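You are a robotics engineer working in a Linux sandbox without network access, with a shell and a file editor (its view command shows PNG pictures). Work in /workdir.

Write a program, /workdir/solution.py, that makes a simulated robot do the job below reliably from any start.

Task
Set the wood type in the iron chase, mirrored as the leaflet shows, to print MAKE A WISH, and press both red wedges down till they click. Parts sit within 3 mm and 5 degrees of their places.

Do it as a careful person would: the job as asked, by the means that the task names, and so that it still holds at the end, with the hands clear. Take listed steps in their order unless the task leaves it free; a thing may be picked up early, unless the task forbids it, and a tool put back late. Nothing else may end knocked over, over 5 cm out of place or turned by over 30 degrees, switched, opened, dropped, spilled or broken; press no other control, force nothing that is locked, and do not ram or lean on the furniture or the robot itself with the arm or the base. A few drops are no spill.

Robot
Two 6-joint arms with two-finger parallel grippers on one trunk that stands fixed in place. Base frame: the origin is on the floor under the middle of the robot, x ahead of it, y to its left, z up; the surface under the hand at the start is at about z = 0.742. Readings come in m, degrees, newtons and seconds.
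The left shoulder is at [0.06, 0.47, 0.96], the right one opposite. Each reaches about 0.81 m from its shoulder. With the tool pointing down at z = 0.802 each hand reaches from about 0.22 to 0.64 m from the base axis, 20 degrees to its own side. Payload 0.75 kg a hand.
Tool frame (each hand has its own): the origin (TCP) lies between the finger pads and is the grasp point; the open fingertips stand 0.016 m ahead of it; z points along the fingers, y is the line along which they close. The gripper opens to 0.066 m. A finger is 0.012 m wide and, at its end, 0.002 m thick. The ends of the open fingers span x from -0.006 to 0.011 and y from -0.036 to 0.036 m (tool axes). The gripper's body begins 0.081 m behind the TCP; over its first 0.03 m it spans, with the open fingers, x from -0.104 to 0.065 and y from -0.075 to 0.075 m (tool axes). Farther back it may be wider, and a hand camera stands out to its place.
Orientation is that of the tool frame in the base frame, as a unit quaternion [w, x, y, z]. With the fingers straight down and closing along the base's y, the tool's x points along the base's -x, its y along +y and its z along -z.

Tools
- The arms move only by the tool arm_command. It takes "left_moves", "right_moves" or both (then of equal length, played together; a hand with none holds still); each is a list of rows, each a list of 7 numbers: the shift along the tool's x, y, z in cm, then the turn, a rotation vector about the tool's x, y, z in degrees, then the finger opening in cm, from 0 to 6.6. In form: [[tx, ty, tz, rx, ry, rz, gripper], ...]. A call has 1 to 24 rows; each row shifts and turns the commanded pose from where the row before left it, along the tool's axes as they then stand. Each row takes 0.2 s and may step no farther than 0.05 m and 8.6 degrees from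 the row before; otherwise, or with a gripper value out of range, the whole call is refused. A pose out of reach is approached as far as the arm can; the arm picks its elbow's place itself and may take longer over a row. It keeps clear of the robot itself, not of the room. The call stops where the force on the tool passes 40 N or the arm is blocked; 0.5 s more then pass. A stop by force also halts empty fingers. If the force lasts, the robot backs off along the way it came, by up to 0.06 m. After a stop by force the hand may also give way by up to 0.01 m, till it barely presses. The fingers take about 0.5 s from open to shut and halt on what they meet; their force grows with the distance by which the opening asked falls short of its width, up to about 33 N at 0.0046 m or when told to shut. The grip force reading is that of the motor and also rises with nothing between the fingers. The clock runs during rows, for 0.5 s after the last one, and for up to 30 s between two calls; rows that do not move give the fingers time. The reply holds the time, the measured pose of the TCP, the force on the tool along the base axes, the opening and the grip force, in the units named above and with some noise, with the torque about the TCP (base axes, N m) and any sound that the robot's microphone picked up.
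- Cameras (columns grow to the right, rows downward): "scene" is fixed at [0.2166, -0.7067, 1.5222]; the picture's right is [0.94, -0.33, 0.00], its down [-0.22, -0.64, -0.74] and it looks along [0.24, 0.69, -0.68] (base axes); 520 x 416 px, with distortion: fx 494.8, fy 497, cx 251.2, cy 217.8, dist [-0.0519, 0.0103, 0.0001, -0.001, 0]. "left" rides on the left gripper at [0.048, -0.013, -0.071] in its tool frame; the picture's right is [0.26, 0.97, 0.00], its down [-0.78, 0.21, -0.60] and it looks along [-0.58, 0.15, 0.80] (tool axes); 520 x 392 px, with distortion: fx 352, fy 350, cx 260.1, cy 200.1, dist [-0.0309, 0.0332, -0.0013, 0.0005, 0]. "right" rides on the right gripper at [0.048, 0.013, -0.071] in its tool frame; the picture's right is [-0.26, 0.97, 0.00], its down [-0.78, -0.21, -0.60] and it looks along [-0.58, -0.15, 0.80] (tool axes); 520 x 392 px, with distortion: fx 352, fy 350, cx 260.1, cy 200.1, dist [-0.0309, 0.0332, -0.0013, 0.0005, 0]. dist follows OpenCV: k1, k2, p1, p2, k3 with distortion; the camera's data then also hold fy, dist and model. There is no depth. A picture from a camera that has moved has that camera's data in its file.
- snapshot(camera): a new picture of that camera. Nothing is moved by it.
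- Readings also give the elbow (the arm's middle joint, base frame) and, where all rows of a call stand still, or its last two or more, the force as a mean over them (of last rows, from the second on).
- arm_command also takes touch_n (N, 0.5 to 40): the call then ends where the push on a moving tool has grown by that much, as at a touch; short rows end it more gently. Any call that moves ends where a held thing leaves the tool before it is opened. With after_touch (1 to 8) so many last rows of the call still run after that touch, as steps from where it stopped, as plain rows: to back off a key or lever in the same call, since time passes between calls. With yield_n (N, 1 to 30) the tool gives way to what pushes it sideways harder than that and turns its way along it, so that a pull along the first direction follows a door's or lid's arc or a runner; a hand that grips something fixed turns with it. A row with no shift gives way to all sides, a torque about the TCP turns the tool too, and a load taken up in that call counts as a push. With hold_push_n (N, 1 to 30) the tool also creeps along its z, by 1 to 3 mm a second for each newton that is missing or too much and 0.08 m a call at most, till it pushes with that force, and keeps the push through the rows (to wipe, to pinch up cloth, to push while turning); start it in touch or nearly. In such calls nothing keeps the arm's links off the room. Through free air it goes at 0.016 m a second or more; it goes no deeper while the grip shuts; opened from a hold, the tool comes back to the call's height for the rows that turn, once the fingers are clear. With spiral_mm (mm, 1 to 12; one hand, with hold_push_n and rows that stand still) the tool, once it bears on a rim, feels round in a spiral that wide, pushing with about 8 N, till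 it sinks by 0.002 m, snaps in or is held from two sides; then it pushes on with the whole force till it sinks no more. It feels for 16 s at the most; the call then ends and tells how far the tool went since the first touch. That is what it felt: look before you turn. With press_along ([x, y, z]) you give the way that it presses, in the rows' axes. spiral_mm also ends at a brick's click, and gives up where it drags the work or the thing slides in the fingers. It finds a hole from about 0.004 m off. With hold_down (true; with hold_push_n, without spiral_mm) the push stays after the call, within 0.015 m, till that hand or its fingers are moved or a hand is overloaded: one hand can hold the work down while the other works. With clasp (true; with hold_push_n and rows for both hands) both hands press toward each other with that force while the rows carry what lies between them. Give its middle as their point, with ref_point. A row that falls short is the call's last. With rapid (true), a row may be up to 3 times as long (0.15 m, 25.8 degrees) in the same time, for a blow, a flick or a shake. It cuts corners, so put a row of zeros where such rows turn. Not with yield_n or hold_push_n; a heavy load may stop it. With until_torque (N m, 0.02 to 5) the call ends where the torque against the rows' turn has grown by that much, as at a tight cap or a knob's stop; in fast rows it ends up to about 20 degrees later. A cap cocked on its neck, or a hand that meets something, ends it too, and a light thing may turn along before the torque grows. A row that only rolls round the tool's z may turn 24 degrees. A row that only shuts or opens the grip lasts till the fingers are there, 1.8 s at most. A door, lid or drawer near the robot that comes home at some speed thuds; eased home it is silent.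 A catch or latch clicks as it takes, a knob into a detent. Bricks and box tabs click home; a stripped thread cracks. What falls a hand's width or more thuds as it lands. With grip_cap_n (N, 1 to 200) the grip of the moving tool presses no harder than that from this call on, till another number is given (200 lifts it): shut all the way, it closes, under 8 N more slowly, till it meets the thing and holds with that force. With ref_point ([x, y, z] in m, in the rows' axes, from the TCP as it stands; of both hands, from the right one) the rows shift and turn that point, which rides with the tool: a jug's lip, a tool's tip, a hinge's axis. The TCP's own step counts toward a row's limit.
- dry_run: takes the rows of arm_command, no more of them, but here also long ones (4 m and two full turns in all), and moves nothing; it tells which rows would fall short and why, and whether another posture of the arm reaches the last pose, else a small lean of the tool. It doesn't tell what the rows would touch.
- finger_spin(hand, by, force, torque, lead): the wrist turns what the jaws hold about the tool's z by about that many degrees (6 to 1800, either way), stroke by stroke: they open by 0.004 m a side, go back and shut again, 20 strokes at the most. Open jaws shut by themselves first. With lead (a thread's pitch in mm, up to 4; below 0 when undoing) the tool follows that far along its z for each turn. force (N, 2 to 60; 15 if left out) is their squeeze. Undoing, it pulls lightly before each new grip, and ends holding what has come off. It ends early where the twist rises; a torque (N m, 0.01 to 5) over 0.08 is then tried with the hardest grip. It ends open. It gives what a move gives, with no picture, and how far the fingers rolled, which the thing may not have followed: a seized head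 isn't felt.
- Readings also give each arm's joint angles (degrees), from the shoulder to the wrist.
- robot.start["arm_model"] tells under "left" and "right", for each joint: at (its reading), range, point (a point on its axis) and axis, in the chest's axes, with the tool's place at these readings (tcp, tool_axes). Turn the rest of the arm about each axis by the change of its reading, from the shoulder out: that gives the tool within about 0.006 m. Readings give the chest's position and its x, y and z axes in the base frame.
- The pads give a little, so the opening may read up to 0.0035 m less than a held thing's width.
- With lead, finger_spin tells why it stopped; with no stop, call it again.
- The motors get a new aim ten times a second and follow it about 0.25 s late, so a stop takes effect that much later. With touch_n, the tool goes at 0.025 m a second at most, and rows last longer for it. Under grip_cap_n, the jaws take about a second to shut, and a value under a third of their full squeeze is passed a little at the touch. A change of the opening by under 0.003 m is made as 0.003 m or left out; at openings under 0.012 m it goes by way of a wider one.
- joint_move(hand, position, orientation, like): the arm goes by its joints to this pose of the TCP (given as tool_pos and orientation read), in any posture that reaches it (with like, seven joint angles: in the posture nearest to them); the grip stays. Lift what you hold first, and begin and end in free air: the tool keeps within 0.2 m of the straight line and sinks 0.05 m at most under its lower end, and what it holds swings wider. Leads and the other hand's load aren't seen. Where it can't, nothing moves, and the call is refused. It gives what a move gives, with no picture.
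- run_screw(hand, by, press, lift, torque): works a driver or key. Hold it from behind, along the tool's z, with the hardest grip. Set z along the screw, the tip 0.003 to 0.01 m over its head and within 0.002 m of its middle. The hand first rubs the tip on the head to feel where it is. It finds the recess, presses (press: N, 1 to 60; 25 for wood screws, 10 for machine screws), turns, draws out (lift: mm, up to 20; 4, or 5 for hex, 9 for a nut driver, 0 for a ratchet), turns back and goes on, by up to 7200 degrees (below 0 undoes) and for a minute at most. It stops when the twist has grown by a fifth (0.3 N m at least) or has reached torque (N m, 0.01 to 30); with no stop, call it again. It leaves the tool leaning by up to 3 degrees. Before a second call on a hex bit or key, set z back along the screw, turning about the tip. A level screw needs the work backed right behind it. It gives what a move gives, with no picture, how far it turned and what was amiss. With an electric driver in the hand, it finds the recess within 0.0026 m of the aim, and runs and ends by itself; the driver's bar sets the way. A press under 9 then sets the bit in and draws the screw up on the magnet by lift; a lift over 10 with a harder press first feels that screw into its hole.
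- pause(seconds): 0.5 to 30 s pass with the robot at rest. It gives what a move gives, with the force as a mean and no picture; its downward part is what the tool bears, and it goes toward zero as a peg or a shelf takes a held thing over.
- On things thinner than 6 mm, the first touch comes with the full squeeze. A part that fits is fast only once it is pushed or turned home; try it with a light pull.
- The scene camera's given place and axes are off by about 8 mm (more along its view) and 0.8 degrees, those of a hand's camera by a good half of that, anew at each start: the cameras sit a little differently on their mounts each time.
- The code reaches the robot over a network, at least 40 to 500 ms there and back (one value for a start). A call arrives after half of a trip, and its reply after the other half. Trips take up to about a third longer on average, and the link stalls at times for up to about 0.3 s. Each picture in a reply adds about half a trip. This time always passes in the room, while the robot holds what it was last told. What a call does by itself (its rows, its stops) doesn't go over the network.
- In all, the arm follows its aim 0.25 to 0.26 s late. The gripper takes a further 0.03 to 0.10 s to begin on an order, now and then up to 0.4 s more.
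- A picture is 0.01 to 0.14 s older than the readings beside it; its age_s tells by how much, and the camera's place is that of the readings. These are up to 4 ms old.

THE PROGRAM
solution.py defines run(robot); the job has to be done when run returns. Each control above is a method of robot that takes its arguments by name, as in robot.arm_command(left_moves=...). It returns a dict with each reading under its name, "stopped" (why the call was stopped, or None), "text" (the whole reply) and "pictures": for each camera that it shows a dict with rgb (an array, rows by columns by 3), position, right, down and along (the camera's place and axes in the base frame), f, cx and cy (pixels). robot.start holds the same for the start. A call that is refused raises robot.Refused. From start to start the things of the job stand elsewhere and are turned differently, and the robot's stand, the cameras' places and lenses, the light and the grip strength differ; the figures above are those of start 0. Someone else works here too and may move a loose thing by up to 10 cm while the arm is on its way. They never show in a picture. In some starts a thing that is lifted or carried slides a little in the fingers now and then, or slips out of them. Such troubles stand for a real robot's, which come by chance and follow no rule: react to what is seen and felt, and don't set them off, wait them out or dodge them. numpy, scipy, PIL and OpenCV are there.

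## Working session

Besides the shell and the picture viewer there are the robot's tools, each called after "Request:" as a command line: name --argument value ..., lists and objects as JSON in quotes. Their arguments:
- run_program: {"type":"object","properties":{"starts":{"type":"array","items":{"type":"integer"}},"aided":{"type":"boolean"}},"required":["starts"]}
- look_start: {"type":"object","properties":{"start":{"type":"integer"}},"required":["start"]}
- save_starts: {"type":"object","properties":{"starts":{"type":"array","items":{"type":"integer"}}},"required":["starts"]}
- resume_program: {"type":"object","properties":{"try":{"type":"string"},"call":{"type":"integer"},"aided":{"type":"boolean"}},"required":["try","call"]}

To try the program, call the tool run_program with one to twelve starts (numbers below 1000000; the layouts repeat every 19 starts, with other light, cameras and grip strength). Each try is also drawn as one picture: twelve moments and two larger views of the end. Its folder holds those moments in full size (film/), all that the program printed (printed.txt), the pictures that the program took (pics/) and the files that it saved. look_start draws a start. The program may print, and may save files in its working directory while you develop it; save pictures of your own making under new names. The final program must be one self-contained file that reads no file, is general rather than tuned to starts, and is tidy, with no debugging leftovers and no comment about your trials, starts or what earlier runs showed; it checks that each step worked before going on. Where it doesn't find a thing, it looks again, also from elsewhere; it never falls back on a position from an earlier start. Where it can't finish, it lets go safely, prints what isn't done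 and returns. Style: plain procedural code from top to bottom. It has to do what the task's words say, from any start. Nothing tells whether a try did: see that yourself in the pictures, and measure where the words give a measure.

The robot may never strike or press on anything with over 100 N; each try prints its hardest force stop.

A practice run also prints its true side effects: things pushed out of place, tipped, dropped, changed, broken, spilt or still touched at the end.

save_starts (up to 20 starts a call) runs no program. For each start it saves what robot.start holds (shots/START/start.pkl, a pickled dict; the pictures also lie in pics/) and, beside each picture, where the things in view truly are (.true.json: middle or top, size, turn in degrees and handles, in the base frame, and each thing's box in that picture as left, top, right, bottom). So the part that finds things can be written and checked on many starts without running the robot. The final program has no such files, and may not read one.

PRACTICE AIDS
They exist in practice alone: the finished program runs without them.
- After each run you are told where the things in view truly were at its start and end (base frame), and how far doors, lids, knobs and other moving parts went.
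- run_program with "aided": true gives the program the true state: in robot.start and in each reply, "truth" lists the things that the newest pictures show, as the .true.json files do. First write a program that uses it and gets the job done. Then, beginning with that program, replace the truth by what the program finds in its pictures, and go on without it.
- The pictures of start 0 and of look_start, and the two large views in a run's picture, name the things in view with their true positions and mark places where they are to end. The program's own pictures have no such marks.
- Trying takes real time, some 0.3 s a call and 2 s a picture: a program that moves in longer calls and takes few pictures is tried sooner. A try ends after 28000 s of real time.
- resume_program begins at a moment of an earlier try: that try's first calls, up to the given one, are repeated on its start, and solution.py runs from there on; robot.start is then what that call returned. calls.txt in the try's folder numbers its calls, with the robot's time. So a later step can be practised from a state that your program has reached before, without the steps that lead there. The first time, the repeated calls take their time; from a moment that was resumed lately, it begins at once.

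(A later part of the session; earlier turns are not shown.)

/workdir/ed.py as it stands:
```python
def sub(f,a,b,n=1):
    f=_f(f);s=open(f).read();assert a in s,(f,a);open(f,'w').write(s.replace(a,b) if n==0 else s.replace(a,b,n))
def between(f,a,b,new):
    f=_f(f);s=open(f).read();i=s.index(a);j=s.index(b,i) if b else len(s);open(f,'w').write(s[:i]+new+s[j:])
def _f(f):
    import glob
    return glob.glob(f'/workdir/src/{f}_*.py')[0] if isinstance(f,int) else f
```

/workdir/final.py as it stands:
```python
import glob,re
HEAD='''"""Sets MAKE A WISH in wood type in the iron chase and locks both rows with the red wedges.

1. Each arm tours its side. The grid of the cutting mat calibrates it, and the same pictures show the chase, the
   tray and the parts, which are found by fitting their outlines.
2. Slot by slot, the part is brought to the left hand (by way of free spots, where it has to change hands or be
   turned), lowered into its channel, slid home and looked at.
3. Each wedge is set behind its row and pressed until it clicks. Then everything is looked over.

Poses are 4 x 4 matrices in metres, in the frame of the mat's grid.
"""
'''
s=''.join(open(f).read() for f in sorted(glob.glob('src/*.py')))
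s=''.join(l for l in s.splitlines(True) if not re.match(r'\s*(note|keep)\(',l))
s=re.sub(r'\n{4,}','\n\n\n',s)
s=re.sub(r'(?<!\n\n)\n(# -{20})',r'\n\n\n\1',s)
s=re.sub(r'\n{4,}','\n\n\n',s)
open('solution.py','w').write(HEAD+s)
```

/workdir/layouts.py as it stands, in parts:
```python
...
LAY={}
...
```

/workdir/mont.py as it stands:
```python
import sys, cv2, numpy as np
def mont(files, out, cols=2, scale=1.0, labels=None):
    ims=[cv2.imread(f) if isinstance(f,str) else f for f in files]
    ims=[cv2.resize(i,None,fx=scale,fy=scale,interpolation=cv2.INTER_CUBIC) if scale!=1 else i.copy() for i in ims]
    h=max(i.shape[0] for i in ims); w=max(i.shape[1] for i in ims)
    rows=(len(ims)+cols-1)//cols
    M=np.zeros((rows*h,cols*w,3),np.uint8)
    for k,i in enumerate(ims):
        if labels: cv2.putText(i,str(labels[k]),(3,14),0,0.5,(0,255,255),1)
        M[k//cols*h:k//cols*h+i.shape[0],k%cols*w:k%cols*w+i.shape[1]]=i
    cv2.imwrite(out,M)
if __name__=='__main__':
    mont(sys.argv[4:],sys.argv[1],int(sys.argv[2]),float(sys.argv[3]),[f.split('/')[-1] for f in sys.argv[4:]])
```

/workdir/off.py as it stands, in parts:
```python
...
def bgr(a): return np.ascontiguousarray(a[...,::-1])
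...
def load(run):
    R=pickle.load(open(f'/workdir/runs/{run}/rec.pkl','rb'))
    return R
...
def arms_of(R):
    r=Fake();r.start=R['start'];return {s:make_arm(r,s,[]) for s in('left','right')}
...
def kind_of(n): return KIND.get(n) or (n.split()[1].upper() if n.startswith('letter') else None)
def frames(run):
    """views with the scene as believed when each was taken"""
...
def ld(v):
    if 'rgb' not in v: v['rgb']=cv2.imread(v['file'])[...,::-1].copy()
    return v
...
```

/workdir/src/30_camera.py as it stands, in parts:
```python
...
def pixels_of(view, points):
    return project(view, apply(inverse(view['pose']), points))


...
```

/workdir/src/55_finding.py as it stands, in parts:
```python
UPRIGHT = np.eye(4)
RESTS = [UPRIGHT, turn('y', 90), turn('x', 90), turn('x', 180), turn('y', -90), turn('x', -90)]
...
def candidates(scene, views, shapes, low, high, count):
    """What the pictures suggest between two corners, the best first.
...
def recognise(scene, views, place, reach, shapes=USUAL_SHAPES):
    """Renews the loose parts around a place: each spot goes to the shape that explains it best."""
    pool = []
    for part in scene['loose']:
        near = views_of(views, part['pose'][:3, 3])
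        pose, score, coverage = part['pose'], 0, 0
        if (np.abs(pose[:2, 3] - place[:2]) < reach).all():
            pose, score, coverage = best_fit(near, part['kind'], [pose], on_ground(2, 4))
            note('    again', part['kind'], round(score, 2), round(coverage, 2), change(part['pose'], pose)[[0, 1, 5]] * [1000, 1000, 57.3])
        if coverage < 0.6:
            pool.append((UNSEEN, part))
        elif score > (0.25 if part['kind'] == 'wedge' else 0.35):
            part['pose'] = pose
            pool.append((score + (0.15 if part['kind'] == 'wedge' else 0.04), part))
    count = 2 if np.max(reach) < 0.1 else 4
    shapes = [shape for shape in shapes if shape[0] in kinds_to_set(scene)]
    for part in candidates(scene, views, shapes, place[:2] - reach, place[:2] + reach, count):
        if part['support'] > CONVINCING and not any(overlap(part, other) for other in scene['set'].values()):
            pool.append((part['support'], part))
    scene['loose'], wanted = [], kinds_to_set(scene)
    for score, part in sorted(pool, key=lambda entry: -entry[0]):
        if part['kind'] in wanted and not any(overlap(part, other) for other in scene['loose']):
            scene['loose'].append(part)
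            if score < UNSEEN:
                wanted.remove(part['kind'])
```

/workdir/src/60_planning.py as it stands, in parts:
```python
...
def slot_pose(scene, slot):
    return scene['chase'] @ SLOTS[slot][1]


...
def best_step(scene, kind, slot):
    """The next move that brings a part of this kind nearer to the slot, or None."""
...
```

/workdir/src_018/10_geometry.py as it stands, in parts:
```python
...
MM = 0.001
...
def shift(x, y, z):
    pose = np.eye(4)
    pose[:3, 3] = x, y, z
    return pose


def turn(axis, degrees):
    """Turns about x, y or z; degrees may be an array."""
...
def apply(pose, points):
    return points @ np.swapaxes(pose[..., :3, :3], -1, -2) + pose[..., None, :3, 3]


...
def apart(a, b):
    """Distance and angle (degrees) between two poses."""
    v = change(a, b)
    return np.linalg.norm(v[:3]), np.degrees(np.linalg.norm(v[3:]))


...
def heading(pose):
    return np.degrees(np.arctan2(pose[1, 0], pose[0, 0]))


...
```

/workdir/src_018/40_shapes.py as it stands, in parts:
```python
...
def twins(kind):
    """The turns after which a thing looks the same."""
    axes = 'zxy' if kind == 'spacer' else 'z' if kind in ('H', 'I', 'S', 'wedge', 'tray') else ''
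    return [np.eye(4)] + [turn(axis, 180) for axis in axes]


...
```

View /workdir/v/a.png

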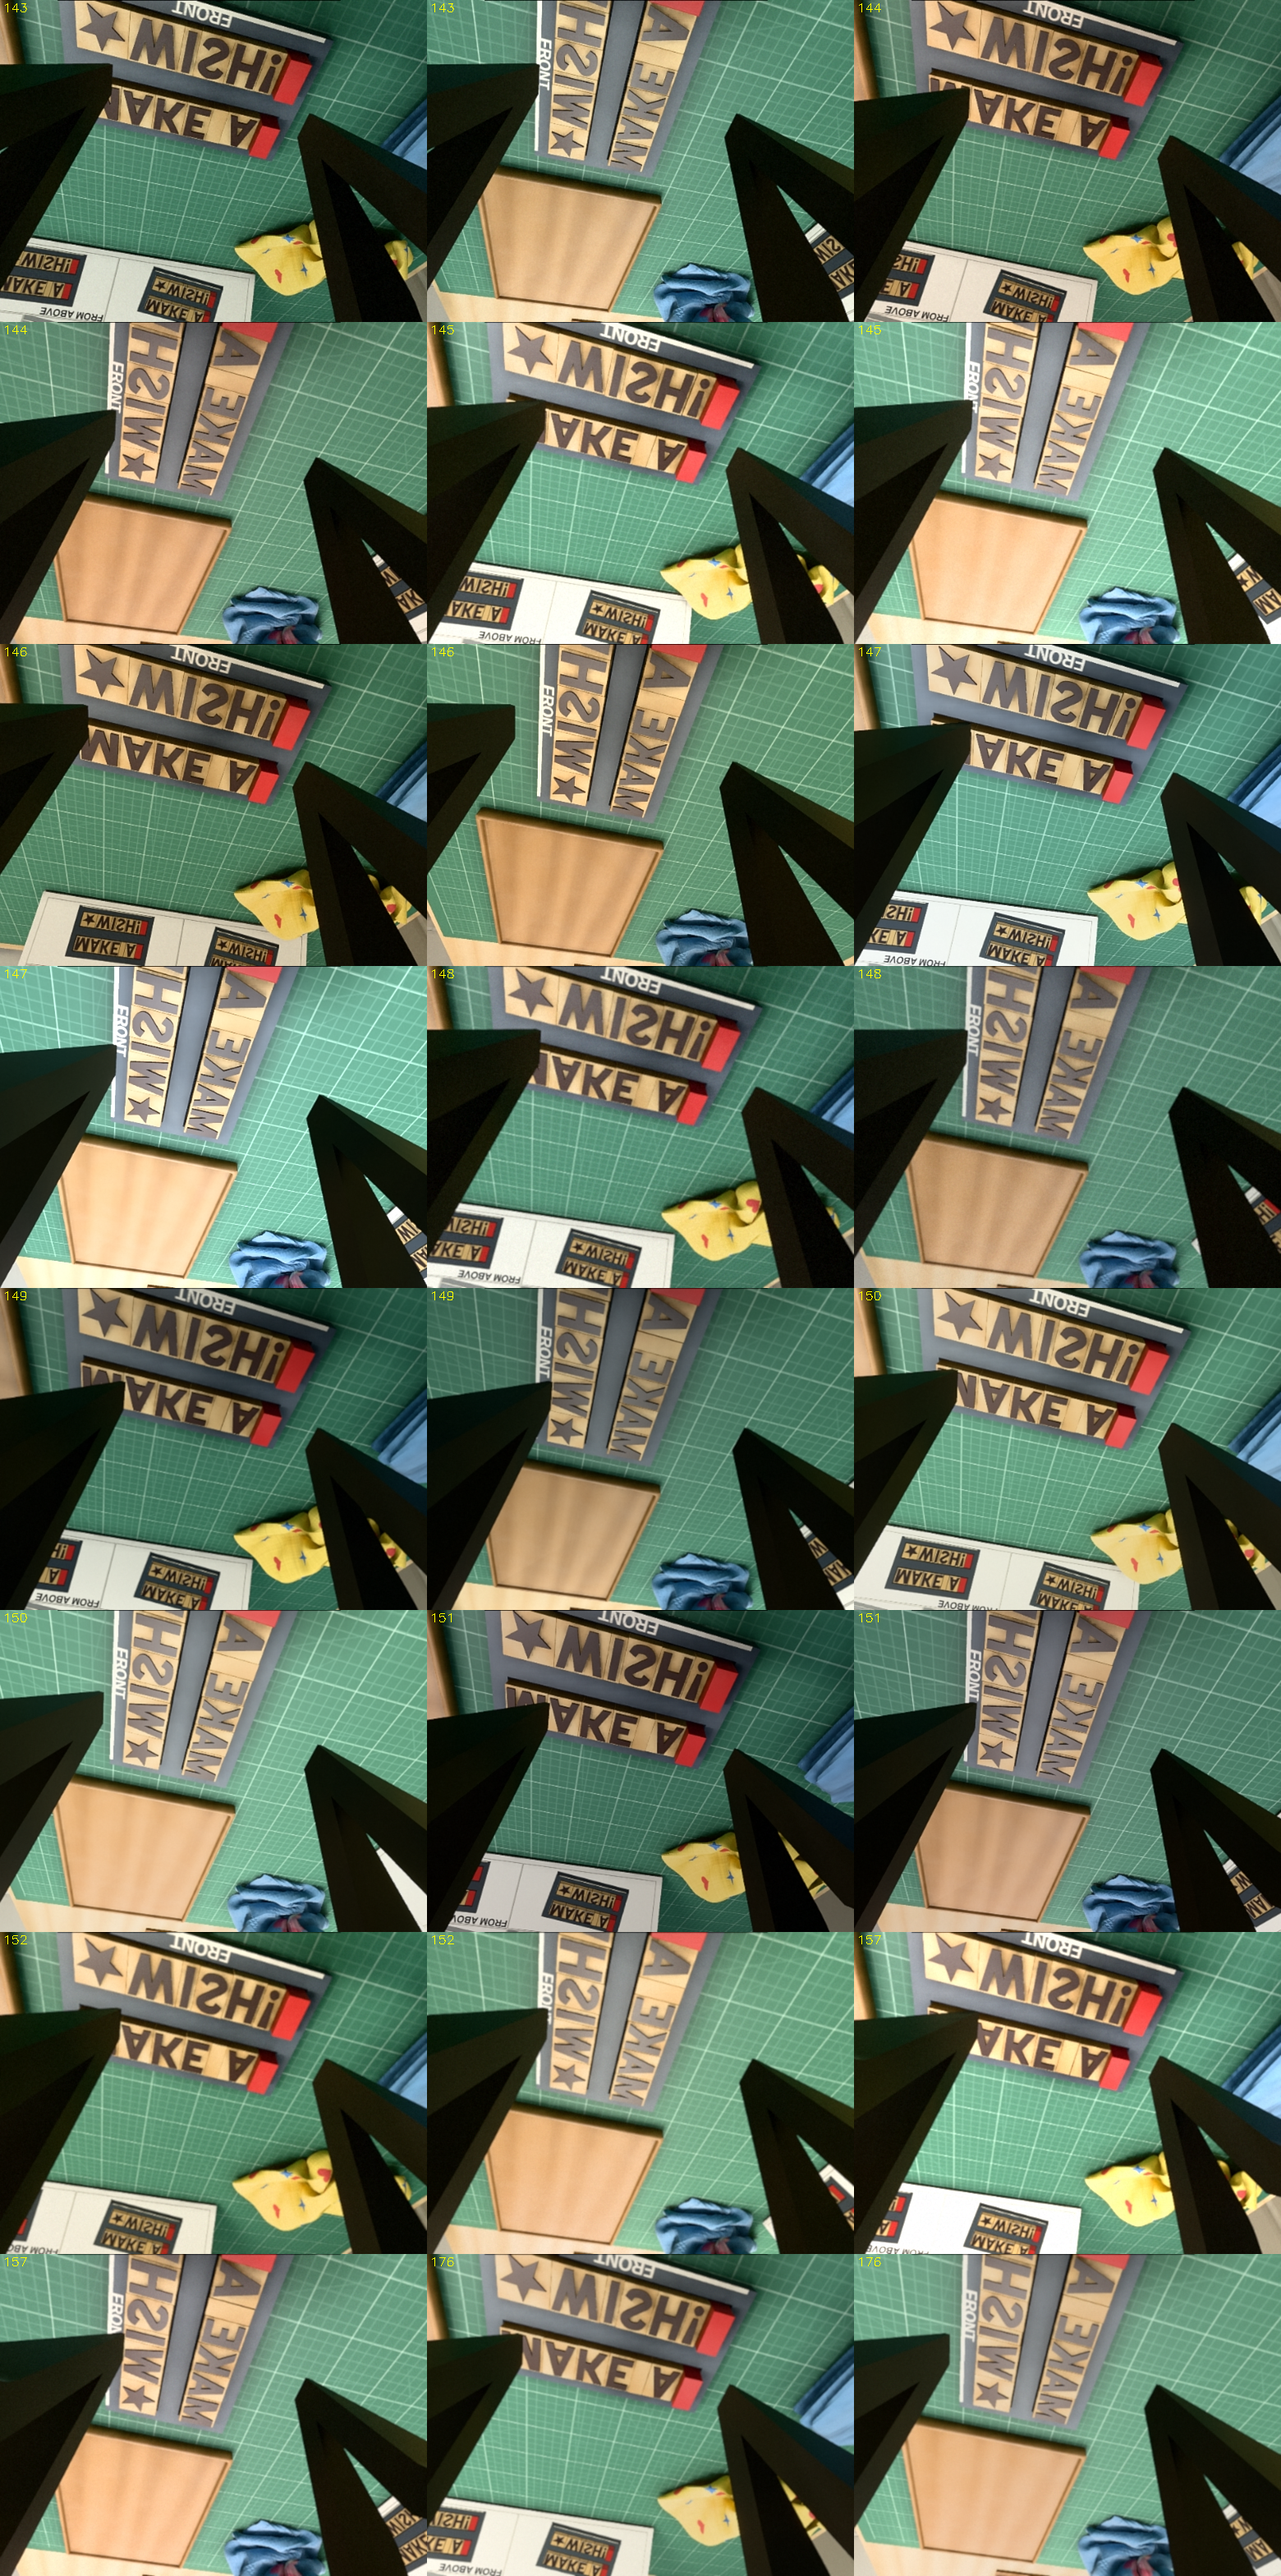

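```bash
cd /workdir && sed -n 90,162p src/40_shapes.py; ls shots | head -30; python3 - <<'E'
import json,glob
f=sorted(glob.glob('shots/*/pics/*scene*.true.json'))
print(len(f))
d=json.load(open(f[0]))
print(json.dumps(d)[:3000])
E
```

```text
    for (start, end, normal), before in zip(walls, walls[-1:] + walls):
        for a, b, one, other in ((start, end, normal, -UP), (start + lift, end + lift, normal, UP),
                                 (start, start + lift, normal, before[2])):
            for face, neighbour in ((one, other), (other, one)):
                out = neighbour - face * (neighbour @ face)
                yield a, b, out / np.linalg.norm(out), face, neighbour


def turned(edges, pose):
    rows = np.array(edges)
    rows[:, :12] = (rows[:, :12].reshape(-1, 3) @ pose[:3, :3].T).reshape(-1, 12)
    return rows


def placed(edges, pose):
    rows = turned(edges, pose)
    rows[:, :3] += pose[:3, 3]
    return rows


@functools.cache
def letter_edges(kind):
    """The raised letter's outline: its foot on the near side, its top on the far side."""
    face, rows = SIZES[kind][2] / 2, []
    for outline in GLYPHS[kind]:
        rows += [edge(a, b, -out, UP, out, LIGHT) for a, b, out in sides(outline, face)]
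        rows += [edge(a, b, -out, UP, -out, LIGHT) for a, b, out in sides(outline, face + RELIEF)]
    return np.concatenate(rows)


@functools.cache
def edges_of(kind, up):
    """The edges that show on a thing whose axis `up` points upward. A tuple of slots is the chase with their type."""
    if isinstance(kind, tuple):
        return np.concatenate([edges_of('chase', up)] + [placed(edges_of(SLOTS[slot][0], up), SLOTS[slot][1])
                                                         for slot in kind if SLOTS[slot][0] in GLYPHS])
    if kind == 'wedge top':
        rows = edges_of('wedge', up)
        return rows[rows[:, 2] > SIZES['wedge'][2] / 2 - MM]
    x, y, z = SIZES[kind]
    if kind == 'wedge':
        body, up = list(creases(WEDGE_PROFILE, y)), up @ turn('x', 90)[:3, :3]
        rows = [edge(a, b, out, face, -other, TINT) for a, b, out, face, other in body]
        rows += [edge(a, b, out, face, other, CREASE) for a, b, out, face, other in body if (face - other) @ up > 0.6]
        return turned(np.concatenate(rows), turn('x', 90))
    body = creases(rectangle(x / MM, y / MM), z)
    if kind in WIDTHS:
        rows = [edge(a, b, out, face, face, LIGHT) for a, b, out, face, _ in body if face @ up > 0.9]
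    else:
        rows = [edge(a, b, out, face, -other, TINT) for a, b, out, face, other in body]
    if kind in GLYPHS and up[2] > 0.9:
        rows.append(letter_edges(kind))
    if kind == 'chase':
        rows += [edge(a, b, out, UP, UP, LIGHT) for a, b, out in sides(STRIPE, z / 2)]
    return np.concatenate(rows)


def top_axis(pose):
    """Which of a thing's own axes points upward."""
    k = np.argmax(np.abs(pose[2, :3]))
    return tuple(np.eye(3)[k] * np.sign(pose[2, k]))


def twins(kind):
    """The turns after which a thing looks the same."""
    axes = 'zxy' if kind == 'spacer' else 'z' if kind in ('H', 'I', 'S', 'wedge', 'tray') else ''
    return [np.eye(4)] + [turn(axis, 180) for axis in axes]


def finger_points(opening, sign, depths):
    """Corners of a finger's cross-sections, so far behind its tip, in the tool's axes."""
    return np.array([(x, sign * (opening / 2 + y), FINGERTIP - d) for d in depths
                     for x in (-2.5 * MM - 0.16 * d, 7.5 * MM + 0.25 * d) for y in (0, 1.5 * MM + 0.37 * d)])
0
1
10
11
12
13
14
15
16
17
18
2
3
4
5
6
7
8
9
19
{"time_s": 0.0, "things": [{"name": "letter m block", "centre": [0.508, -0.158, 0.764], "size": [0.033, 0.034, 0.023], "yaw": -17.0, "tilt": 0, "foot_top_z": [0.752, 0.775], "box": [292, 283, 311, 303]}, {"name": "letter a block", "centre": [0.454, 0.009, 0.764], "size": [0.027, 0.034, 0.023], "yaw": 91.0, "tilt": 0, "foot_top_z": [0.752, 0.775], "box": [237, 233, 256, 251]}, {"name": "letter k block", "centre": [0.379, -0.254, 0.764], "size": [0.026, 0.034, 0.023], "yaw": -69.0, "tilt": 0, "foot_top_z": [0.752, 0.775], "box": [243, 339, 267, 366]}, {"name": "letter e block", "centre": [0.403, -0.122, 0.764], "size": [0.022, 0.034, 0.023], "yaw": -15.0, "tilt": 0, "foot_top_z": [0.752, 0.775], "box":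 [238, 283, 250, 303]}, {"name": "blank spacer block", "centre": [0.46, -0.306, 0.753], "size": [0.013, 0.034, 0.021], "yaw": 98.0, "tilt": 0, "foot_top_z": [0.742, 0.763], "box": [298, 356, 319, 376]}, {"name": "letter a block", "centre": [0.519, -0.208, 0.764], "size": [0.027, 0.034, 0.023], "yaw": -85.0, "tilt": 0, "foot_top_z": [0.752, 0.775], "box": [304, 300, 329, 322]}, {"name": "star block", "centre": [0.321, -0.051, 0.754], "size": [0.036, 0.034, 0.023], "yaw": 21.0, "tilt": 0, "foot_top_z": [0.742, 0.765], "box": [182, 268, 207, 293]}, {"name": "letter w block", "centre": [0.454, -0.115, 0.764], "size": [0.037, 0.034, 0.023], "yaw": -95.0, "tilt": 0, "foot_top_z": [0.752, 0.775], "box": [256, 272, 278, 296]}, {"name": "letter i block", "centre": [0.297, -0.271, 0.754], "size": [0.012, 0.034, 0.023], "yaw": -146.0, "tilt": 0, "foot_top_z": [0.742, 0.765], "box": [203, 367, 224, 388]}, {"name": "letter s block", "centre": [0.519, -0.022, 0.764], "size": [0.024, 0.034, 0.023], "yaw": -91.0, "tilt": 0, "foot_top_z": [0.752, 0.775], "box": [271, 235, 290, 253]}, {"name": "letter h block", "centre": [0.389, 0.009, 0.764], "size": [0.025, 0.034, 0.023], "yaw": -90.0, "tilt": 0, "foot_top_z": [0.752, 0.775], "box": [209, 239, 228, 258]}, {"name": "exclamation mark block", "centre": [0.519, -0.084, 0.764], "size": [0.014, 0.034, 0.023], "yaw": 92.0, "tilt": 0, "foot_top_z": [0.752, 0.775], "box": [282, 257, 300, 272]}, {"name": "red wedge", "centre": [0.324, -0.106, 0.75], "size": [0.016, 0.033, 0.03], "yaw": 74.0, "tilt": 90, "foot_top_z": [0.742, 0.758], "box": [194, 294, 212, 310]}, {"name": "red wedge", "centre": [0.503, -0.315, 0.75], "size": [0.016, 0.033, 0.03], "yaw": -90.0, "tilt": 92, "foot_top_z": [0.74, 0.76], "box": [320, 352, 345, 378]}, {"name": "iron chase",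 "centre": [0.474, 0.185, 0.75], "size": [0.193, 0.12, 0.016], "yaw": -90.0, "tilt": 0, "foot_top_z": [0.742, 0.758], "box": [198, 164, 269, 228]}, {"name": "type tray", "centre": [0.454, -0.115, 0.75], "size": [0.33, 0.21, 0.016], "yaw": -90.0, "tilt": 0, "foot_top_z": [0.742, 0.758], "box": [196, 220, 352, 375]}]}
```

```bash
cd /workdir && cat t13.py | head -40; cat off.py | head -60; cat src/30_camera.py | head -70; ls start0/pics; ls runs/024_start138/pics | head
```

```text
from off import *
import sys
def truth_of(v,kind,near,off):
    T=[t for t in v['truth'] or [] if kind_of(t['name'])==kind]
    if not T: return None
    return min(T,key=lambda t:np.linalg.norm(np.array(t['centre'])-off-near))
def offset(F):
    for name,key in (('iron chase','chase'),('type tray','tray')):
        for v in F:
            c=[t for t in v['truth'] or [] if t['name']==name]
            if key in v['scene'] and c:
                d=np.array(c[0]['centre'])-v['scene'][key][:3,3]
                return np.r_[np.round((d[:2]-[.014,.015])/.05)*.05+[.014,.015],0]
if __name__=='__main__':
  for run in sys.argv[1:]:
    F=frames(run)
    if len(F)<3 or not any(v['truth'] for v in F): continue
    off=offset(F);print('==',run,off);E=[]
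    for v in F:
        a=v['scene']['arms'][v['side']]
        if not a['load']: continue
        k=a['load']['kind'];pred=v['tool']@a['load']['pose']
        t=truth_of(v,k,pred[:3,3],off)
        if t is None: print(v['n'],k,'no truth');continue
        c=lambda P:(apply(P,np.array([[0,0,MM*(k in GLYPHS)]]))[0]+off-t['centre'])@v['tool'][:3,:3]*1000
        tilt=lambda P:np.degrees(np.arccos(abs(P[2,:3]).max()))
        fitted=[x[1] for tag,x in v['notes'] if tag=='held']
        e=c(pred);f=c(fitted[0]) if fitted else e
        E.append(np.r_[e,f]);t=dict(t,tilt=min(t['tilt'],abs(90-t['tilt'])))
        if np.abs(e).max()>3.5 or np.abs(f).max()>3 or abs(tilt(pred)-t['tilt'])>4 or (fitted and abs(tilt(fitted[0])-t['tilt'])>4):
            print(v['n'],k,v['side'],'pred',e.round(1),round(tilt(pred)),'fit',f.round(1) if fitted else None,round(tilt(fitted[0])) if fitted else None,'true tilt',t['tilt'])
    print('median',np.median(E,0).round(1),'mad',(1.48*np.median(np.abs(E-np.median(E,0)),0)).round(1))
# offline helpers
import pickle,glob,sys,time,os
for _f in sorted(glob.glob('/workdir/src/*.py')): exec(compile(open(_f).read(),_f,'exec'))
from mont import mont
np.set_printoptions(precision=2,suppress=True,linewidth=170)
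def note(*a): print(*a)
def keep(*a): pass
def bgr(a): return np.ascontiguousarray(a[...,::-1])
def rgb_of(run,n,c,R=None):
    R=R or load(run)
    if n==0: return cv2.imread(f'/workdir/runs/{run}/pics/000_{c}.png')[...,::-1].copy()
    fs=sorted([f for f in glob.glob(f'/workdir/runs/{run}/pics/*.png') if not os.path.basename(f).startswith('000_')],key=lambda f:int(os.path.basename(f).split('_')[0]))
    k=sum(len(x[2].get('pictures',{})) for x in R['calls'][:n-1])
    assert fs[k].endswith(c+'.png'),(fs[k],c)
    return cv2.imread(fs[k])[...,::-1].copy()
def load(run):
    R=pickle.load(open(f'/workdir/runs/{run}/rec.pkl','rb'))
    return R
def views(run,tag='view'):
    R=load(run);out=[]
    for n,t,v in R['notes']:
        if t==tag:
            v=dict(v);v['n']=n;v['rgb']=rgb_of(run,n,v['side'],R);out.append(v)
    return out
class Fake: pass
def arms_of(R):
    r=Fake();r.start=R['start'];return {s:make_arm(r,s,[]) for s in('left','right')}
def aims_of(R):
    A=arms_of(R);out=[]
    for n,(name,k,r) in enumerate(R['calls'],1):
        if name!='arm_command': continue
        for s,a in A.items():
            if s+'_moves' in k:
                qs=[]
                for w in k[s+'_moves']:
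                    a['aim']=a['aim']@twist(np.r_[np.array(w[:3])/100,np.radians(w[3:6])]);qs.append(backward(a,a['aim']))
                q=backward(a,read_pose(r,s));out.append((n,s,np.array(qs),a['q'],q,r));a['q']=q
    return out
def posed(run,verbose=False):
    """views with poses from calibration on all grid views; cached"""
    f=f'/workdir/runs/{run}/posed.pkl'
    if os.path.exists(f) and not verbose: return pickle.load(open(f,'rb'))
    R=load(run);A=arms_of(R);V=views(run)
    for s,a in A.items():
        S=[]
        if s=='right': a['base']=shift(*change(shift(*A['left']['shoulder']),A['left']['base']@shift(*A['left']['shoulder']))[:3]*[1,1,0])
        for v in V:
            if v['side']!=s: continue
            place_view(a,v);o=pose_on_grid(v);v['grid']=o
            if o is None:
                if verbose: print(s,v['n'],'nogrid')
                continue
            d=change(v['pose'],o[0]);a['sightings'].append((v['q'],o[0],np.linalg.inv(np.linalg.cholesky(o[1]))))
            calibrate(a);r=np.zeros(1)
            if verbose: print(s,v['n'],d[:3]*1000,np.degrees(d[3:]),np.sqrt(np.diag(o[1]))[:3]*1000,r[-1].round(1))
        for v in V:
            if v['side']==s: place_view(a,v)
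        if verbose: print(s,'base',(apply(a['base'],a['shoulder'][None])[0]-a['shoulder'])*1000,a['offsets'])
        a.pop('robot')
    out=(V,A,R['start'].get('truth'))
# ---------------------------------------------------------------- pictures

def project(view, points):
    """Pixels of points that are given in the camera's axes."""
    depth = np.maximum(points[..., 2], 0.005)
    x, y = points[..., 0] / depth, points[..., 1] / depth
    k1, k2, p1, p2, k3 = view['dist']
    r = np.minimum(x * x + y * y, 1.5)
    radial = 1 + r * (k1 + r * (k2 + r * k3))
    return np.stack([view['f'] * (x * radial + 2 * p1 * x * y + p2 * (r + 2 * x * x)) + view['cx'],
                     view['fy'] * (y * radial + p1 * (r + 2 * y * y) + 2 * p2 * x * y) + view['cy']], -1)


def pixels_of(view, points):
    return project(view, apply(inverse(view['pose']), points))


def rays(view, pixels):
    lens = np.array([[view['f'], 0, view['cx']], [0, view['fy'], view['cy']], [0, 0, 1]])
    flat = cv2.undistortPoints(np.array(pixels, float).reshape(-1, 1, 2), lens, np.array(view['dist'], float))
    return np.c_[flat.reshape(-1, 2), np.ones(len(flat))]


def on_level(camera, directions, height):
    along = directions @ camera[:3, :3].T
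    return camera[:3, 3] + along * ((height - camera[2, 3]) / np.minimum(along[:, 2], -1e-3))[:, None]


def place_view(arm, view):
    view['tool'] = tool_at(arm, view['q'])
    view['pose'] = view['tool'] @ arm['mount']


def look(arm):
    """A new picture from the arm's camera, with the camera's true pose."""
    reply = arm['robot'].snapshot(camera=arm['side'])
    listen(arm, reply)
    view = dict(reply['pictures'][arm['side']], q=arm['q'], width=arm['width'], side=arm['side'])
    keep('view', {k: x for k, x in view.items() if k != 'rgb'})
    place_view(arm, view)
    return view


# ---------------------------------------------------------------- calibration on the mat's grid

GRID, FINE_GRID = 0.05, 0.01


def grid_pixels(view):
    """Points on the thin bright lines of the green mat: pixels, normals and strengths."""
    smooth = cv2.medianBlur(view['rgb'], 9).astype(np.float32)
    green = (smooth[..., 1] > 1.17 * smooth[..., 0]) & (smooth[..., 1] > smooth[..., 2]) & (smooth[..., 1] > 40)
    green = cv2.erode(green.astype(np.uint8), np.ones((9, 9)), borderValue=0) > 0
    bright = cv2.GaussianBlur(np.log(view['rgb'].sum(2, dtype=np.float32) + 20), (0, 0), 1.3)
    gy, gx = np.gradient(bright)
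    gxy, gxx = np.gradient(gx)
    gyy = np.gradient(gy, axis=0)
    mean, split = (gxx + gyy) / 2, np.hypot((gxx - gyy) / 2, gxy)
    across = 0.5 * np.arctan2(2 * gxy, gxx - gyy) + np.pi / 2
    nx, ny, strength = np.cos(across), np.sin(across), split - mean
    step = (gx * nx + gy * ny) / np.maximum(strength, 1e-9)
    ridge = (green & (strength > 0.003) & (mean + split > -0.3 * strength)
             & (np.maximum(np.abs(step * nx), np.abs(step * ny)) < 0.55))
    rows, columns = np.nonzero(ridge)
    normals = np.c_[nx[ridge], ny[ridge]]
    return np.c_[columns, rows] + step[ridge, None] * normals, normals, strength[ridge]


def least_squares(residuals, size, weigh, rounds):
    """Reweighted Gauss-Newton from zero: the solution, its residuals, weights and Jacobian."""
000_left.json
000_left.png
000_right.json
000_right.png
000_scene.json
000_scene.png
000_left.json
000_left.png
000_right.json
000_right.png
000_scene.json
000_scene.png
007_left.json
007_left.png
009_left.json
009_left.png
```

```bash
cd /workdir && sed -n 60,110p off.py; cat > t40.py <<'E'
from off import *
ims=[]
for run in ['024_start138','020_start105','020_start116','020_start118','020_start3','019_start116','019_start118']:
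    try: F=frames(run)
    except Exception as e: print(run,e);continue
    for v in F:
        for tag,x in v['notes']:
            if tag=='slot' and x[0]=='S' or tag=='held' and x[0]=='S':
                P=x[1]
                w=ld(run,v) if 'rgb' not in v else v
                g=np.stack(np.meshgrid(np.linspace(-16,16,257),np.linspace(20,-20,321)),-1)*MM
                pts=apply(P,np.c_[g.reshape(-1,2),np.full(g[...,0].size,0.0125)])
                px=pixels_of(w,pts).reshape(321,257,2).astype(np.float32)
                d=np.linalg.norm(w['pose'][:3,3]-P[:3,3])
                if d<0.17:
                    im=cv2.remap(bgr(w['rgb']),px[...,0],px[...,1],cv2.INTER_CUBIC)
                    ims+= [im,im[::-1,::-1].copy()]
print(len(ims))
mont(ims[:16],'v/a.png',8)
E
python3 t40.py
```

```text
    out=(V,A,R['start'].get('truth'))
    pickle.dump(out,open(f,'wb'));return out
def rect(v,pose,w,h,res):
    """picture of plane z=0 of pose; x right, y up"""
    X,Y=np.meshgrid(np.arange(-w/2,w/2,res)+res/2,-(np.arange(-h/2,h/2,res)+res/2))
    P=apply(pose,np.c_[X.ravel(),Y.ravel(),0*X.ravel()])
    u=pixels_of(v,P).astype(np.float32).reshape(*X.shape,2)
    return cv2.remap(v['rgb'],u[...,0],u[...,1],cv2.INTER_CUBIC)
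def draw(v,items,scale=2,im=None):
    im=cv2.resize(bgr(v['rgb']),None,fx=scale,fy=scale,interpolation=cv2.INTER_CUBIC) if im is None else im
    for kind,pose in items:
        p=edge_contrast(v,edges_of(kind,top_axis(pose)),pose)[1]
        for u in p: cv2.circle(im,tuple(np.round(((u+0.5)*scale-0.5)*16).astype(int)),8,(255,255,0),-1,cv2.LINE_AA,4)
    return im
def crop(v,kind,pose,size=110,scale=3):
    c=pixels_of(v,pose[None,:3,3])[0]
    return cv2.getRectSubPix(draw(v,[(kind,pose)],scale),(size*scale,size*scale),tuple(c*scale))
KIND={'blank spacer block':'spacer','star block':'star','exclamation mark block':'!','red wedge':'wedge','iron chase':'chase','type tray':'tray'}
def kind_of(n): return KIND.get(n) or (n.split()[1].upper() if n.startswith('letter') else None)
def frames(run):
    """views with the scene as believed when each was taken"""
    R=load(run);out=[];N=R['notes']
    fs=sorted([f for f in glob.glob(f'/workdir/runs/{run}/pics/*.png') if not os.path.basename(f).startswith('000_')],key=lambda f:int(os.path.basename(f).split('_')[0]))
    k=0
    for i,(n,t,v) in enumerate(N):
        if t=='view':
            v=dict(v);v['n']=n;v['file']=fs[k];k+=1;v['scene']=N[i+1][2];v['truth']=R['calls'][n-1][2].get('truth');place_view(v['scene']['arms'][v['side']],v)
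            v['notes']=[(a,b) for m,a,b in N if m==n and a not in('view','scene')];out.append(v)
    return out
def ld(v):
    if 'rgb' not in v: v['rgb']=cv2.imread(v['file'])[...,::-1].copy()
    return v
def sheet(run,ns,out='v/a.png',cols=3,scale=1):
    F=[ld(v) for v in frames(run) if (ns(v) if callable(ns) else v['n'] in ns)];ims=[]
    for v in F:
        sc=v['scene'];items=[(p['kind'],p['pose']) for p in sc['loose']+list(sc['set'].values() if isinstance(sc['set'],dict) else sc['set'])]+[x for t,x in v['notes'] if t in('held','slot')]+[(k,sc[k]) for k in('chase',) if k in sc]
        ims.append(draw(v,items,scale))
    mont(ims,out,cols,labels=[v['n'] for v in F]);return FTraceback (most recent call last):
  File "/workdir/t40.py", line 10, in <module>
    w=ld(run,v) if 'rgb' not in v else v
      ~~^^^^^^^
TypeError: ld() takes 1 positional argument but 2 were given
```

```bash
cd /workdir && sed -i 's/w=ld(run,v) if .rgb. not in v else v/w=ld(v)/' t40.py && python3 t40.py
```

```text
32
```

View /workdir/v/a.png

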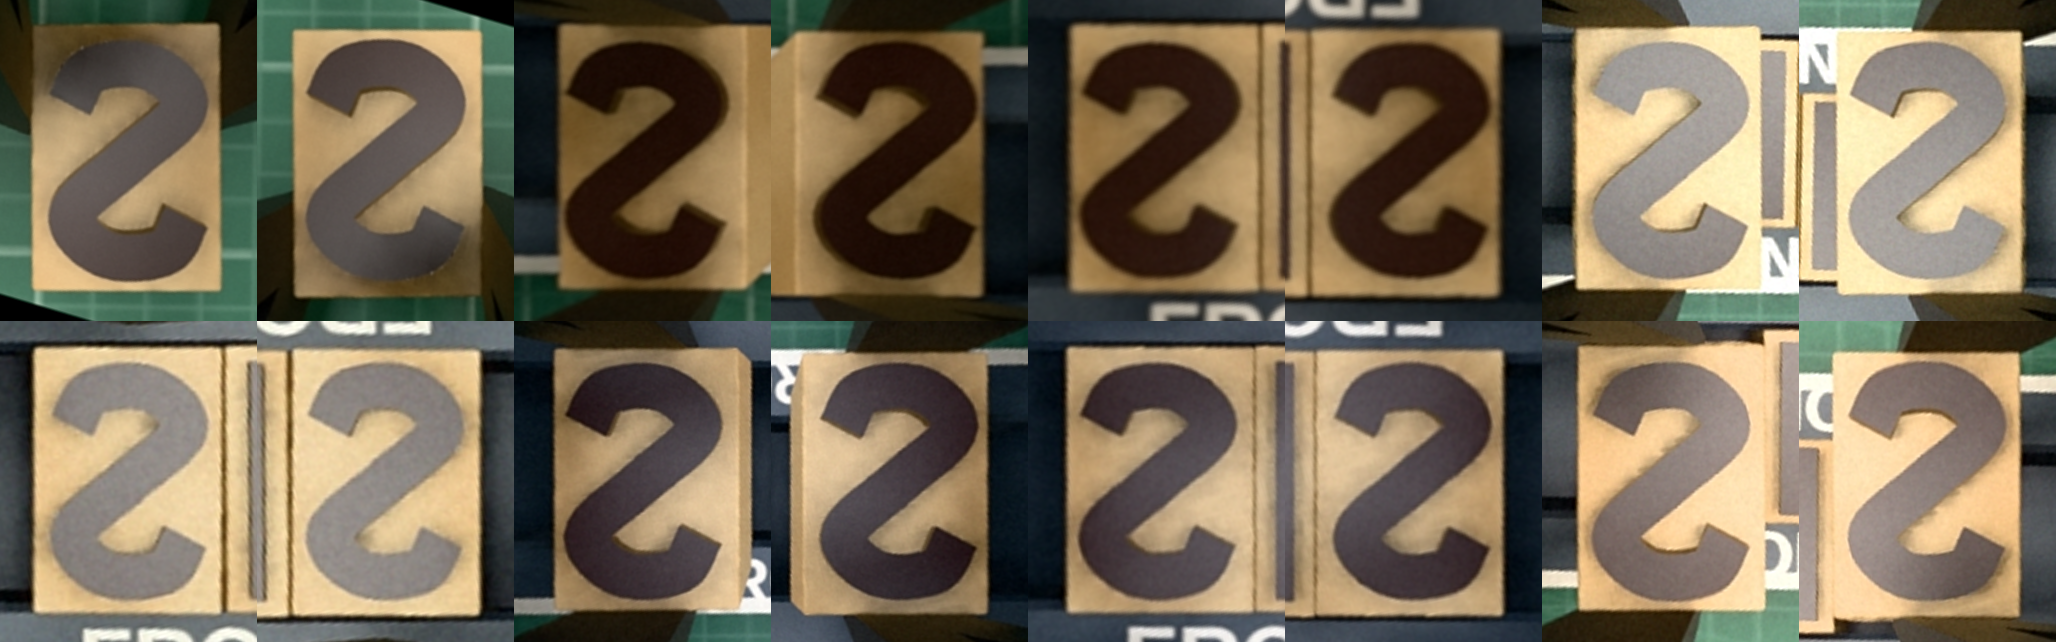

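```bash
cd /workdir && cat tplan.py; cat layouts.py | head -30; sed -n 1,200p src/50_seeing.py | grep -n "twins" ; grep -n "twins" src/*.py
```

```text
exec(open('off.py').read());exec(open('layouts.py').read())
A=arms_of(load('005_start0'));rng=np.random.default_rng(int(sys.argv[1]))
def scene_of(T):
    c=[t for t in T if 'chase' in t['name']][0]['centre']
    sc={'arms':A,'chase':shift(*c)@turn('z',-90),'tray':shift(c[0]-0.02,c[1]-0.3,0.75)@turn('z',-90),'set':[],'loose':[],'stops':[]}
    for t in T:
        k=kind_of(t['name'])
        if k in WIDTHS: sc['loose'].append({'kind':k,'pose':shift(*t['centre'][:2],t['foot_top_z'][0]+0.0105)@turn('z',t['yaw'])})
        if k=='wedge': sc['loose'].append({'kind':k,'pose':shift(*t['centre'])@turn('z',t['yaw']+180)@RESTS[1]})
    return sc
ORDER=[(r,i) for r in(0,1) for i in range(6)]+[(0,6),(1,6)]
def pitch_of(T): return round(np.degrees(np.arcsin(T[2,0])))
if __name__=='__main__':
 for s in map(int,sys.argv[2:]):
    sc=scene_of(LAY[s]);out=[];t0=time.time();n=0
    for i in range(14):
        k=SLOTS[i][0];slot=slot_pose(sc,i);txt=k[:2]+':'
        for it in range(5):
            st=best_step(sc,k,slot)
            if not st: txt+='FAIL';p=[p for p in sc['loose'] if p['kind']==k][0];break
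            p=st['part'];n+=1
            txt+=f"{st['arm']['side'][0]}{pitch_of(p['pose']@st['grasp'])}"+('' if st['opening']-gripped_width(k,st['grasp'])>0.01 else 't')+(f"s{st['slack']}" if any(st['slack']) else '')
            if st['final']: break
            p['pose']=st['to']
        sc['loose']=[x for x in sc['loose'] if x is not p];sc['set'].append({'kind':k,'pose':slot});out.append(txt)
    print(s,n,round(time.time()-t0),*out)
import json,glob
LAY={}
for s in range(19):
    T=[]
    for f in glob.glob(f'/workdir/shots/{s}/pics/*.true.json'):
        j=json.load(open(f));j=j if isinstance(j,list) else j.get('things',j)
        for t in j:
            if not any(u['name']==t['name'] and u.get('centre')==t.get('centre') for u in T): T.append(t)
    if not any('chase' in t['name'] for t in T):
        c=[t for t in T if 'excl' in t['name']][0]['centre']
        T.append({'name':'iron chase','centre':[round(c[0]-0.045,3),round(c[1]+0.269,3),0.75],'yaw':-90.})
    LAY[s]=T
src/40_shapes.py:153:def twins(kind):
src/55_finding.py:88:    differences = np.array([apart(one['pose'] @ twin, other['pose']) for twin in twins(one['kind'])])
src/60_planning.py:184:    direct = np.concatenate([twin @ direct for twin in twins(kind)])
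src/60_planning.py:186:    setting += np.tile(at_slot, len(twins(kind))) + distances(places, slot)[:, None]
src/60_planning.py:191:    stopover += 3 * count_like(places, [stop @ twin for stop in scene['stops'] for twin in twins(kind)], 0.03)
src/60_planning.py:200:        return dict(step, arm=left, grasp=direct[k], opening=set_openings[0, k], twin=twins(kind)[k // len(at_slot)])
src/80_handling.py:222:              for part in scene['loose'] if part['kind'] == kind for twin in twins(kind)]
```

```bash
cd /workdir && for d in runs/01[6-9]_* runs/02[04]_*; do [ -f $d/log.txt ] && echo $d $(( ${d##*start} % 19 )) $(grep "STEP S " $d/log.txt | sed 's/\[[0-9]*\] STEP S//' | cut -c1-60 | tr '\n' '|'); done
```

```text
runs/016_start100 5 right 5.1 (0.0, 20) [555.1 -36.9 762.5] -> [339.7 69.8 75| left final 0.7 (0.0, 0) [340.5 71.2 752.5] -> [0. 0. 0.]|
runs/016_start101 6 left final 1.2 (0.0, 0) [455.4 13. 762.8] -> [0. 0. 0.]|
runs/016_start102 7 right 4.5 (0.0, 0) [505. -36.9 762.7] -> [390.3 -10.6 762| left final 0.8 (0.0, 0) [390.6 -9.7 762.5] -> [0. 0. 0.]|
runs/016_start103 8 left final 1.3 (0.0, 0) [505.1 63. 762.5] -> [0. 0. 0.]|
runs/016_start104 9 left final 1.7 (0.0, 0) [505.6 13.1 762.6] -> [0. 0. 0.]|
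runs/016_start105 10 left final 2.8 (0.0, 0) [505.1 -36.9 762.9] -> [0. 0. 0.]|
runs/016_start106 11 left final 1.2 (0.0, 0) [505.1 63.2 762.4] -> [0. 0. 0.]|
runs/016_start107 12 left final 1.8 (0.0, 0) [505.5 13.5 762.4] -> [0. 0. 0.]|
runs/016_start108 13 left 4.4 (0.0, 0) [555.1 63.1 762.6] -> [340.1 190. 752.| left final 0.6 (0.0, 0) [340. 189.1 752.5] -> [0. 0. 0.]|
runs/016_start109 14 left final 1.7 (0.0, 0) [505.3 13.1 762.6] -> [0. 0. 0.]| left final 1.7 (0.0, 0) [505.3 12.9 762.8] -> [0. 0. 0.]|
runs/016_start110 15 right 4.5 (0.0, 0) [505. -37. 762.9] -> [310.3 70.1 752| left final 0.6 (0.0, 0) [311.1 71.3 752.5] -> [0. 0. 0.]|
runs/016_start111 16 left final 1.2 (0.0, 0) [505.1 113.2 762.1] -> [0. 0. 0.]| left final 1.2 (0.0, 0) [505. 113.1 763.5] -> [0. 0. 0.]|
runs/017_start107 12 left final 1.8 (0.0, 0) [505.1 13.1 762.4] -> [0. 0. 0.]|
runs/017_start109 14 left final 1.7 (0.0, 0) [505.4 13.1 762.2] -> [0. 0. 0.]|
runs/017_start110 15 right 4.5 (0.0, 0) [505.2 -36.9 762.6] -> [329.6 89.9 752| left final 0.5 (0.0, 0) [329.2 90.6 752.5] -> [0. 0. 0.]|
runs/017_start17 17 left final 1.2 (0.0, 0) [505.1 63.1 762.5] -> [0. 0. 0.]|
runs/019_start116 2 left final 1.2 (0.0, 0) [505.4 63.3 762.5] -> [0. 0. 0.]|
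runs/019_start118 4 left final 1.8 (0.0, 0) [555. 112.9 762.8] -> [0. 0. 0.]|
runs/020_start105 10 left final 2.8 (0.0, 0) [505.1 -36.8 762.5] -> [0. 0. 0.]|
runs/020_start116 2 left final 1.2 (0.0, 0) [505. 63.1 762.8] -> [0. 0. 0.]|
runs/020_start118 4 left final 1.8 (0.0, 0) [555.1 113. 762.7] -> [0. 0. 0.]|
runs/020_start3 3 right 4.0 (0.0, 0) [505.1 -86.8 762.6] -> [311.1 19.4 752| left final 0.7 (0.0, 0) [311.3 19.3 752.5] -> [0. 0. 0.]|
runs/024_start138 5 right 5.1 (0.0, 20) [555.1 -37. 762.5] -> [340.3 69.3 75| left final 0.7 (0.0, 0) [342.4 72.1 752.5] -> [0. 0. 0.]|
```

```bash
cd /workdir && rm -rf src_025 && cp -r src src_025 && cat > e12.py <<'E'
from ed import *
sub(55,"""    for part in candidates(scene, views, shapes, place[:2] - reach, place[:2] + reach, count):
""","""    for part in candidates(scene, views, shapes, place[:2] - reach, place[:2] + reach, count):
        if part['kind'] == 'S' and apart(part['pose'], scene['chase'])[1] > 90:
            part['pose'] = part['pose'] @ turn('z', 180)
""")
sub(60,"""    direct = np.concatenate([twin @ direct for twin in twins(kind)])
""","""    ways = [UPRIGHT] if kind == 'S' else twins(kind)        # an S is not stood on its head
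    direct = np.concatenate([twin @ direct for twin in ways])
""")
sub(60,"np.tile(at_slot, len(twins(kind)))","np.tile(at_slot, len(ways))")
sub(60,"for stop in scene['stops'] for twin in twins(kind)]","for stop in scene['stops'] for twin in ways]")
sub(60,"twin=twins(kind)[k // len(at_slot)])","twin=ways[k // len(at_slot)])")
E
python3 e12.py && diff -r src_025 src; cat > t41.py <<'E'
exec(open('off.py').read());exec(open('layouts.py').read())
import sys
A=arms_of(load('024_start138'))
def scene_of(T):
    c=[t for t in T if 'chase' in t['name']][0]['centre']
    sc={'arms':A,'chase':shift(*c)@turn('z',-90),'tray':shift(c[0]-0.02,c[1]-0.3,0.75)@turn('z',-90),'set':{},'loose':[],'stops':[]}
    for t in T:
        k=kind_of(t['name'])
        if k in ('S','H','!'): sc['loose'].append({'kind':k,'pose':shift(*t['centre'][:2],t['foot_top_z'][0]+0.0105)@turn('z',t['yaw'])})
        if k=='wedge': sc['loose'].append({'kind':k,'pose':shift(*t['centre'])@turn('z',t['yaw']+180)@RESTS[1]})
    return sc
for s in range(19):
    sc=scene_of(LAY[s]);txt=''
    for it in range(4):
        st=best_step(sc,'S',slot_pose(sc,9))
        if not st: txt+='FAIL';break
        txt+=f" {st['arm']['side']} {st['cost']:.1f} {st['slack']} yaw {heading(st['part']['pose']):.0f};"
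        if st['final']: break
        st['part']['pose']=st['to']
    print(s,txt)
E
python3 t41.py
```

```text
diff -r src_025/55_finding.py src/55_finding.py
121a122,123
>         if part['kind'] == 'S' and apart(part['pose'], scene['chase'])[1] > 90:
>             part['pose'] = part['pose'] @ turn('z', 180)
diff -r src_025/60_planning.py src/60_planning.py
184c184,185
<     direct = np.concatenate([twin @ direct for twin in twins(kind)])
---
>     ways = [UPRIGHT] if kind == 'S' else twins(kind)        # an S is not stood on its head
>     direct = np.concatenate([twin @ direct for twin in ways])
186c187
<     setting += np.tile(at_slot, len(twins(kind))) + distances(places, slot)[:, None]
---
>     setting += np.tile(at_slot, len(ways)) + distances(places, slot)[:, None]
191c192
<     stopover += 3 * count_like(places, [stop @ twin for stop in scene['stops'] for twin in twins(kind)], 0.03)
---
>     stopover += 3 * count_like(places, [stop @ twin for stop in scene['stops'] for twin in ways], 0.03)
200c201
<         return dict(step, arm=left, grasp=direct[k], opening=set_openings[0, k], twin=twins(kind)[k // len(at_slot)])
---
>         return dict(step, arm=left, grasp=direct[k], opening=set_openings[0, k], twin=ways[k // len(at_slot)])
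0  right 4.5 (0.0, 0) yaw -91; left 0.6 (0.0, 0) yaw -90;
1  right 4.5 (0.0, 0) yaw -91; left 0.9 (0.0, 0) yaw -90;
2  left 1.2 (0.0, 0) yaw -91;
3  right 3.9 (0.0, 0) yaw -91; left 0.7 (0.0, 0) yaw 0;
4  left 2.4 (0.0, 0) yaw -91;
5  right 8.5 (0.0, 0) yaw -91; left 0.7 (0.0, 0) yaw -60;
6  left 1.2 (0.0, 0) yaw -91;
7  right 4.5 (0.0, 0) yaw -91; left 0.9 (0.0, 0) yaw -90;
8  left 1.2 (0.0, 0) yaw -91;
9  left 1.8 (0.0, 0) yaw -91;
10  right 4.5 (0.0, 0) yaw -91; left 0.9 (0.0, 0) yaw -90;
11  left 1.2 (0.0, 0) yaw -91;
12  left 1.8 (0.0, 0) yaw -91;
13  left 2.4 (0.0, 0) yaw -91;
14  left 1.8 (0.0, 0) yaw -91;
15  right 4.5 (0.0, 0) yaw -91; left 0.6 (0.0, 0) yaw -90;
16  left 1.2 (0.0, 0) yaw -91;
17  left 1.2 (0.0, 0) yaw -91;
18  right 4.0 (0.0, 0) yaw -91; left 0.6 (0.0, 0) yaw 0;
```

```bash
cd /workdir && cat > e13.py <<'E'
from ed import *
sub(55,"""            part['pose'] = part['pose'] @ turn('z', 180)
""","""            part['pose'] = part['pose'] @ turn('z', 180)        # head and foot look alike: the lesser turn
""")
E
python3 e13.py && python3 final.py && python3 -m py_compile solution.py && python3 lint.py | grep -v "key once"; awk 'length>120' solution.py; cp solution.py final_026.py; diff final_025.py solution.py | head -40
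```

```text
unused top run
move unused None
951a952,953
>         if part['kind'] == 'S' and apart(part['pose'], scene['chase'])[1] > 90:
>             part['pose'] = part['pose'] @ turn('z', 180)        # head and foot look alike: the lesser turn
1143c1145,1146
<     direct = np.concatenate([twin @ direct for twin in twins(kind)])
---
>     ways = [UPRIGHT] if kind == 'S' else twins(kind)        # an S is not stood on its head
>     direct = np.concatenate([twin @ direct for twin in ways])
1145c1148
<     setting += np.tile(at_slot, len(twins(kind))) + distances(places, slot)[:, None]
---
>     setting += np.tile(at_slot, len(ways)) + distances(places, slot)[:, None]
1150c1153
<     stopover += 3 * count_like(places, [stop @ twin for stop in scene['stops'] for twin in twins(kind)], 0.03)
---
>     stopover += 3 * count_like(places, [stop @ twin for stop in scene['stops'] for twin in ways], 0.03)
1159c1162
<         return dict(step, arm=left, grasp=direct[k], opening=set_openings[0, k], twin=twins(kind)[k // len(at_slot)])
---
>         return dict(step, arm=left, grasp=direct[k], opening=set_openings[0, k], twin=ways[k // len(at_slot)])
```

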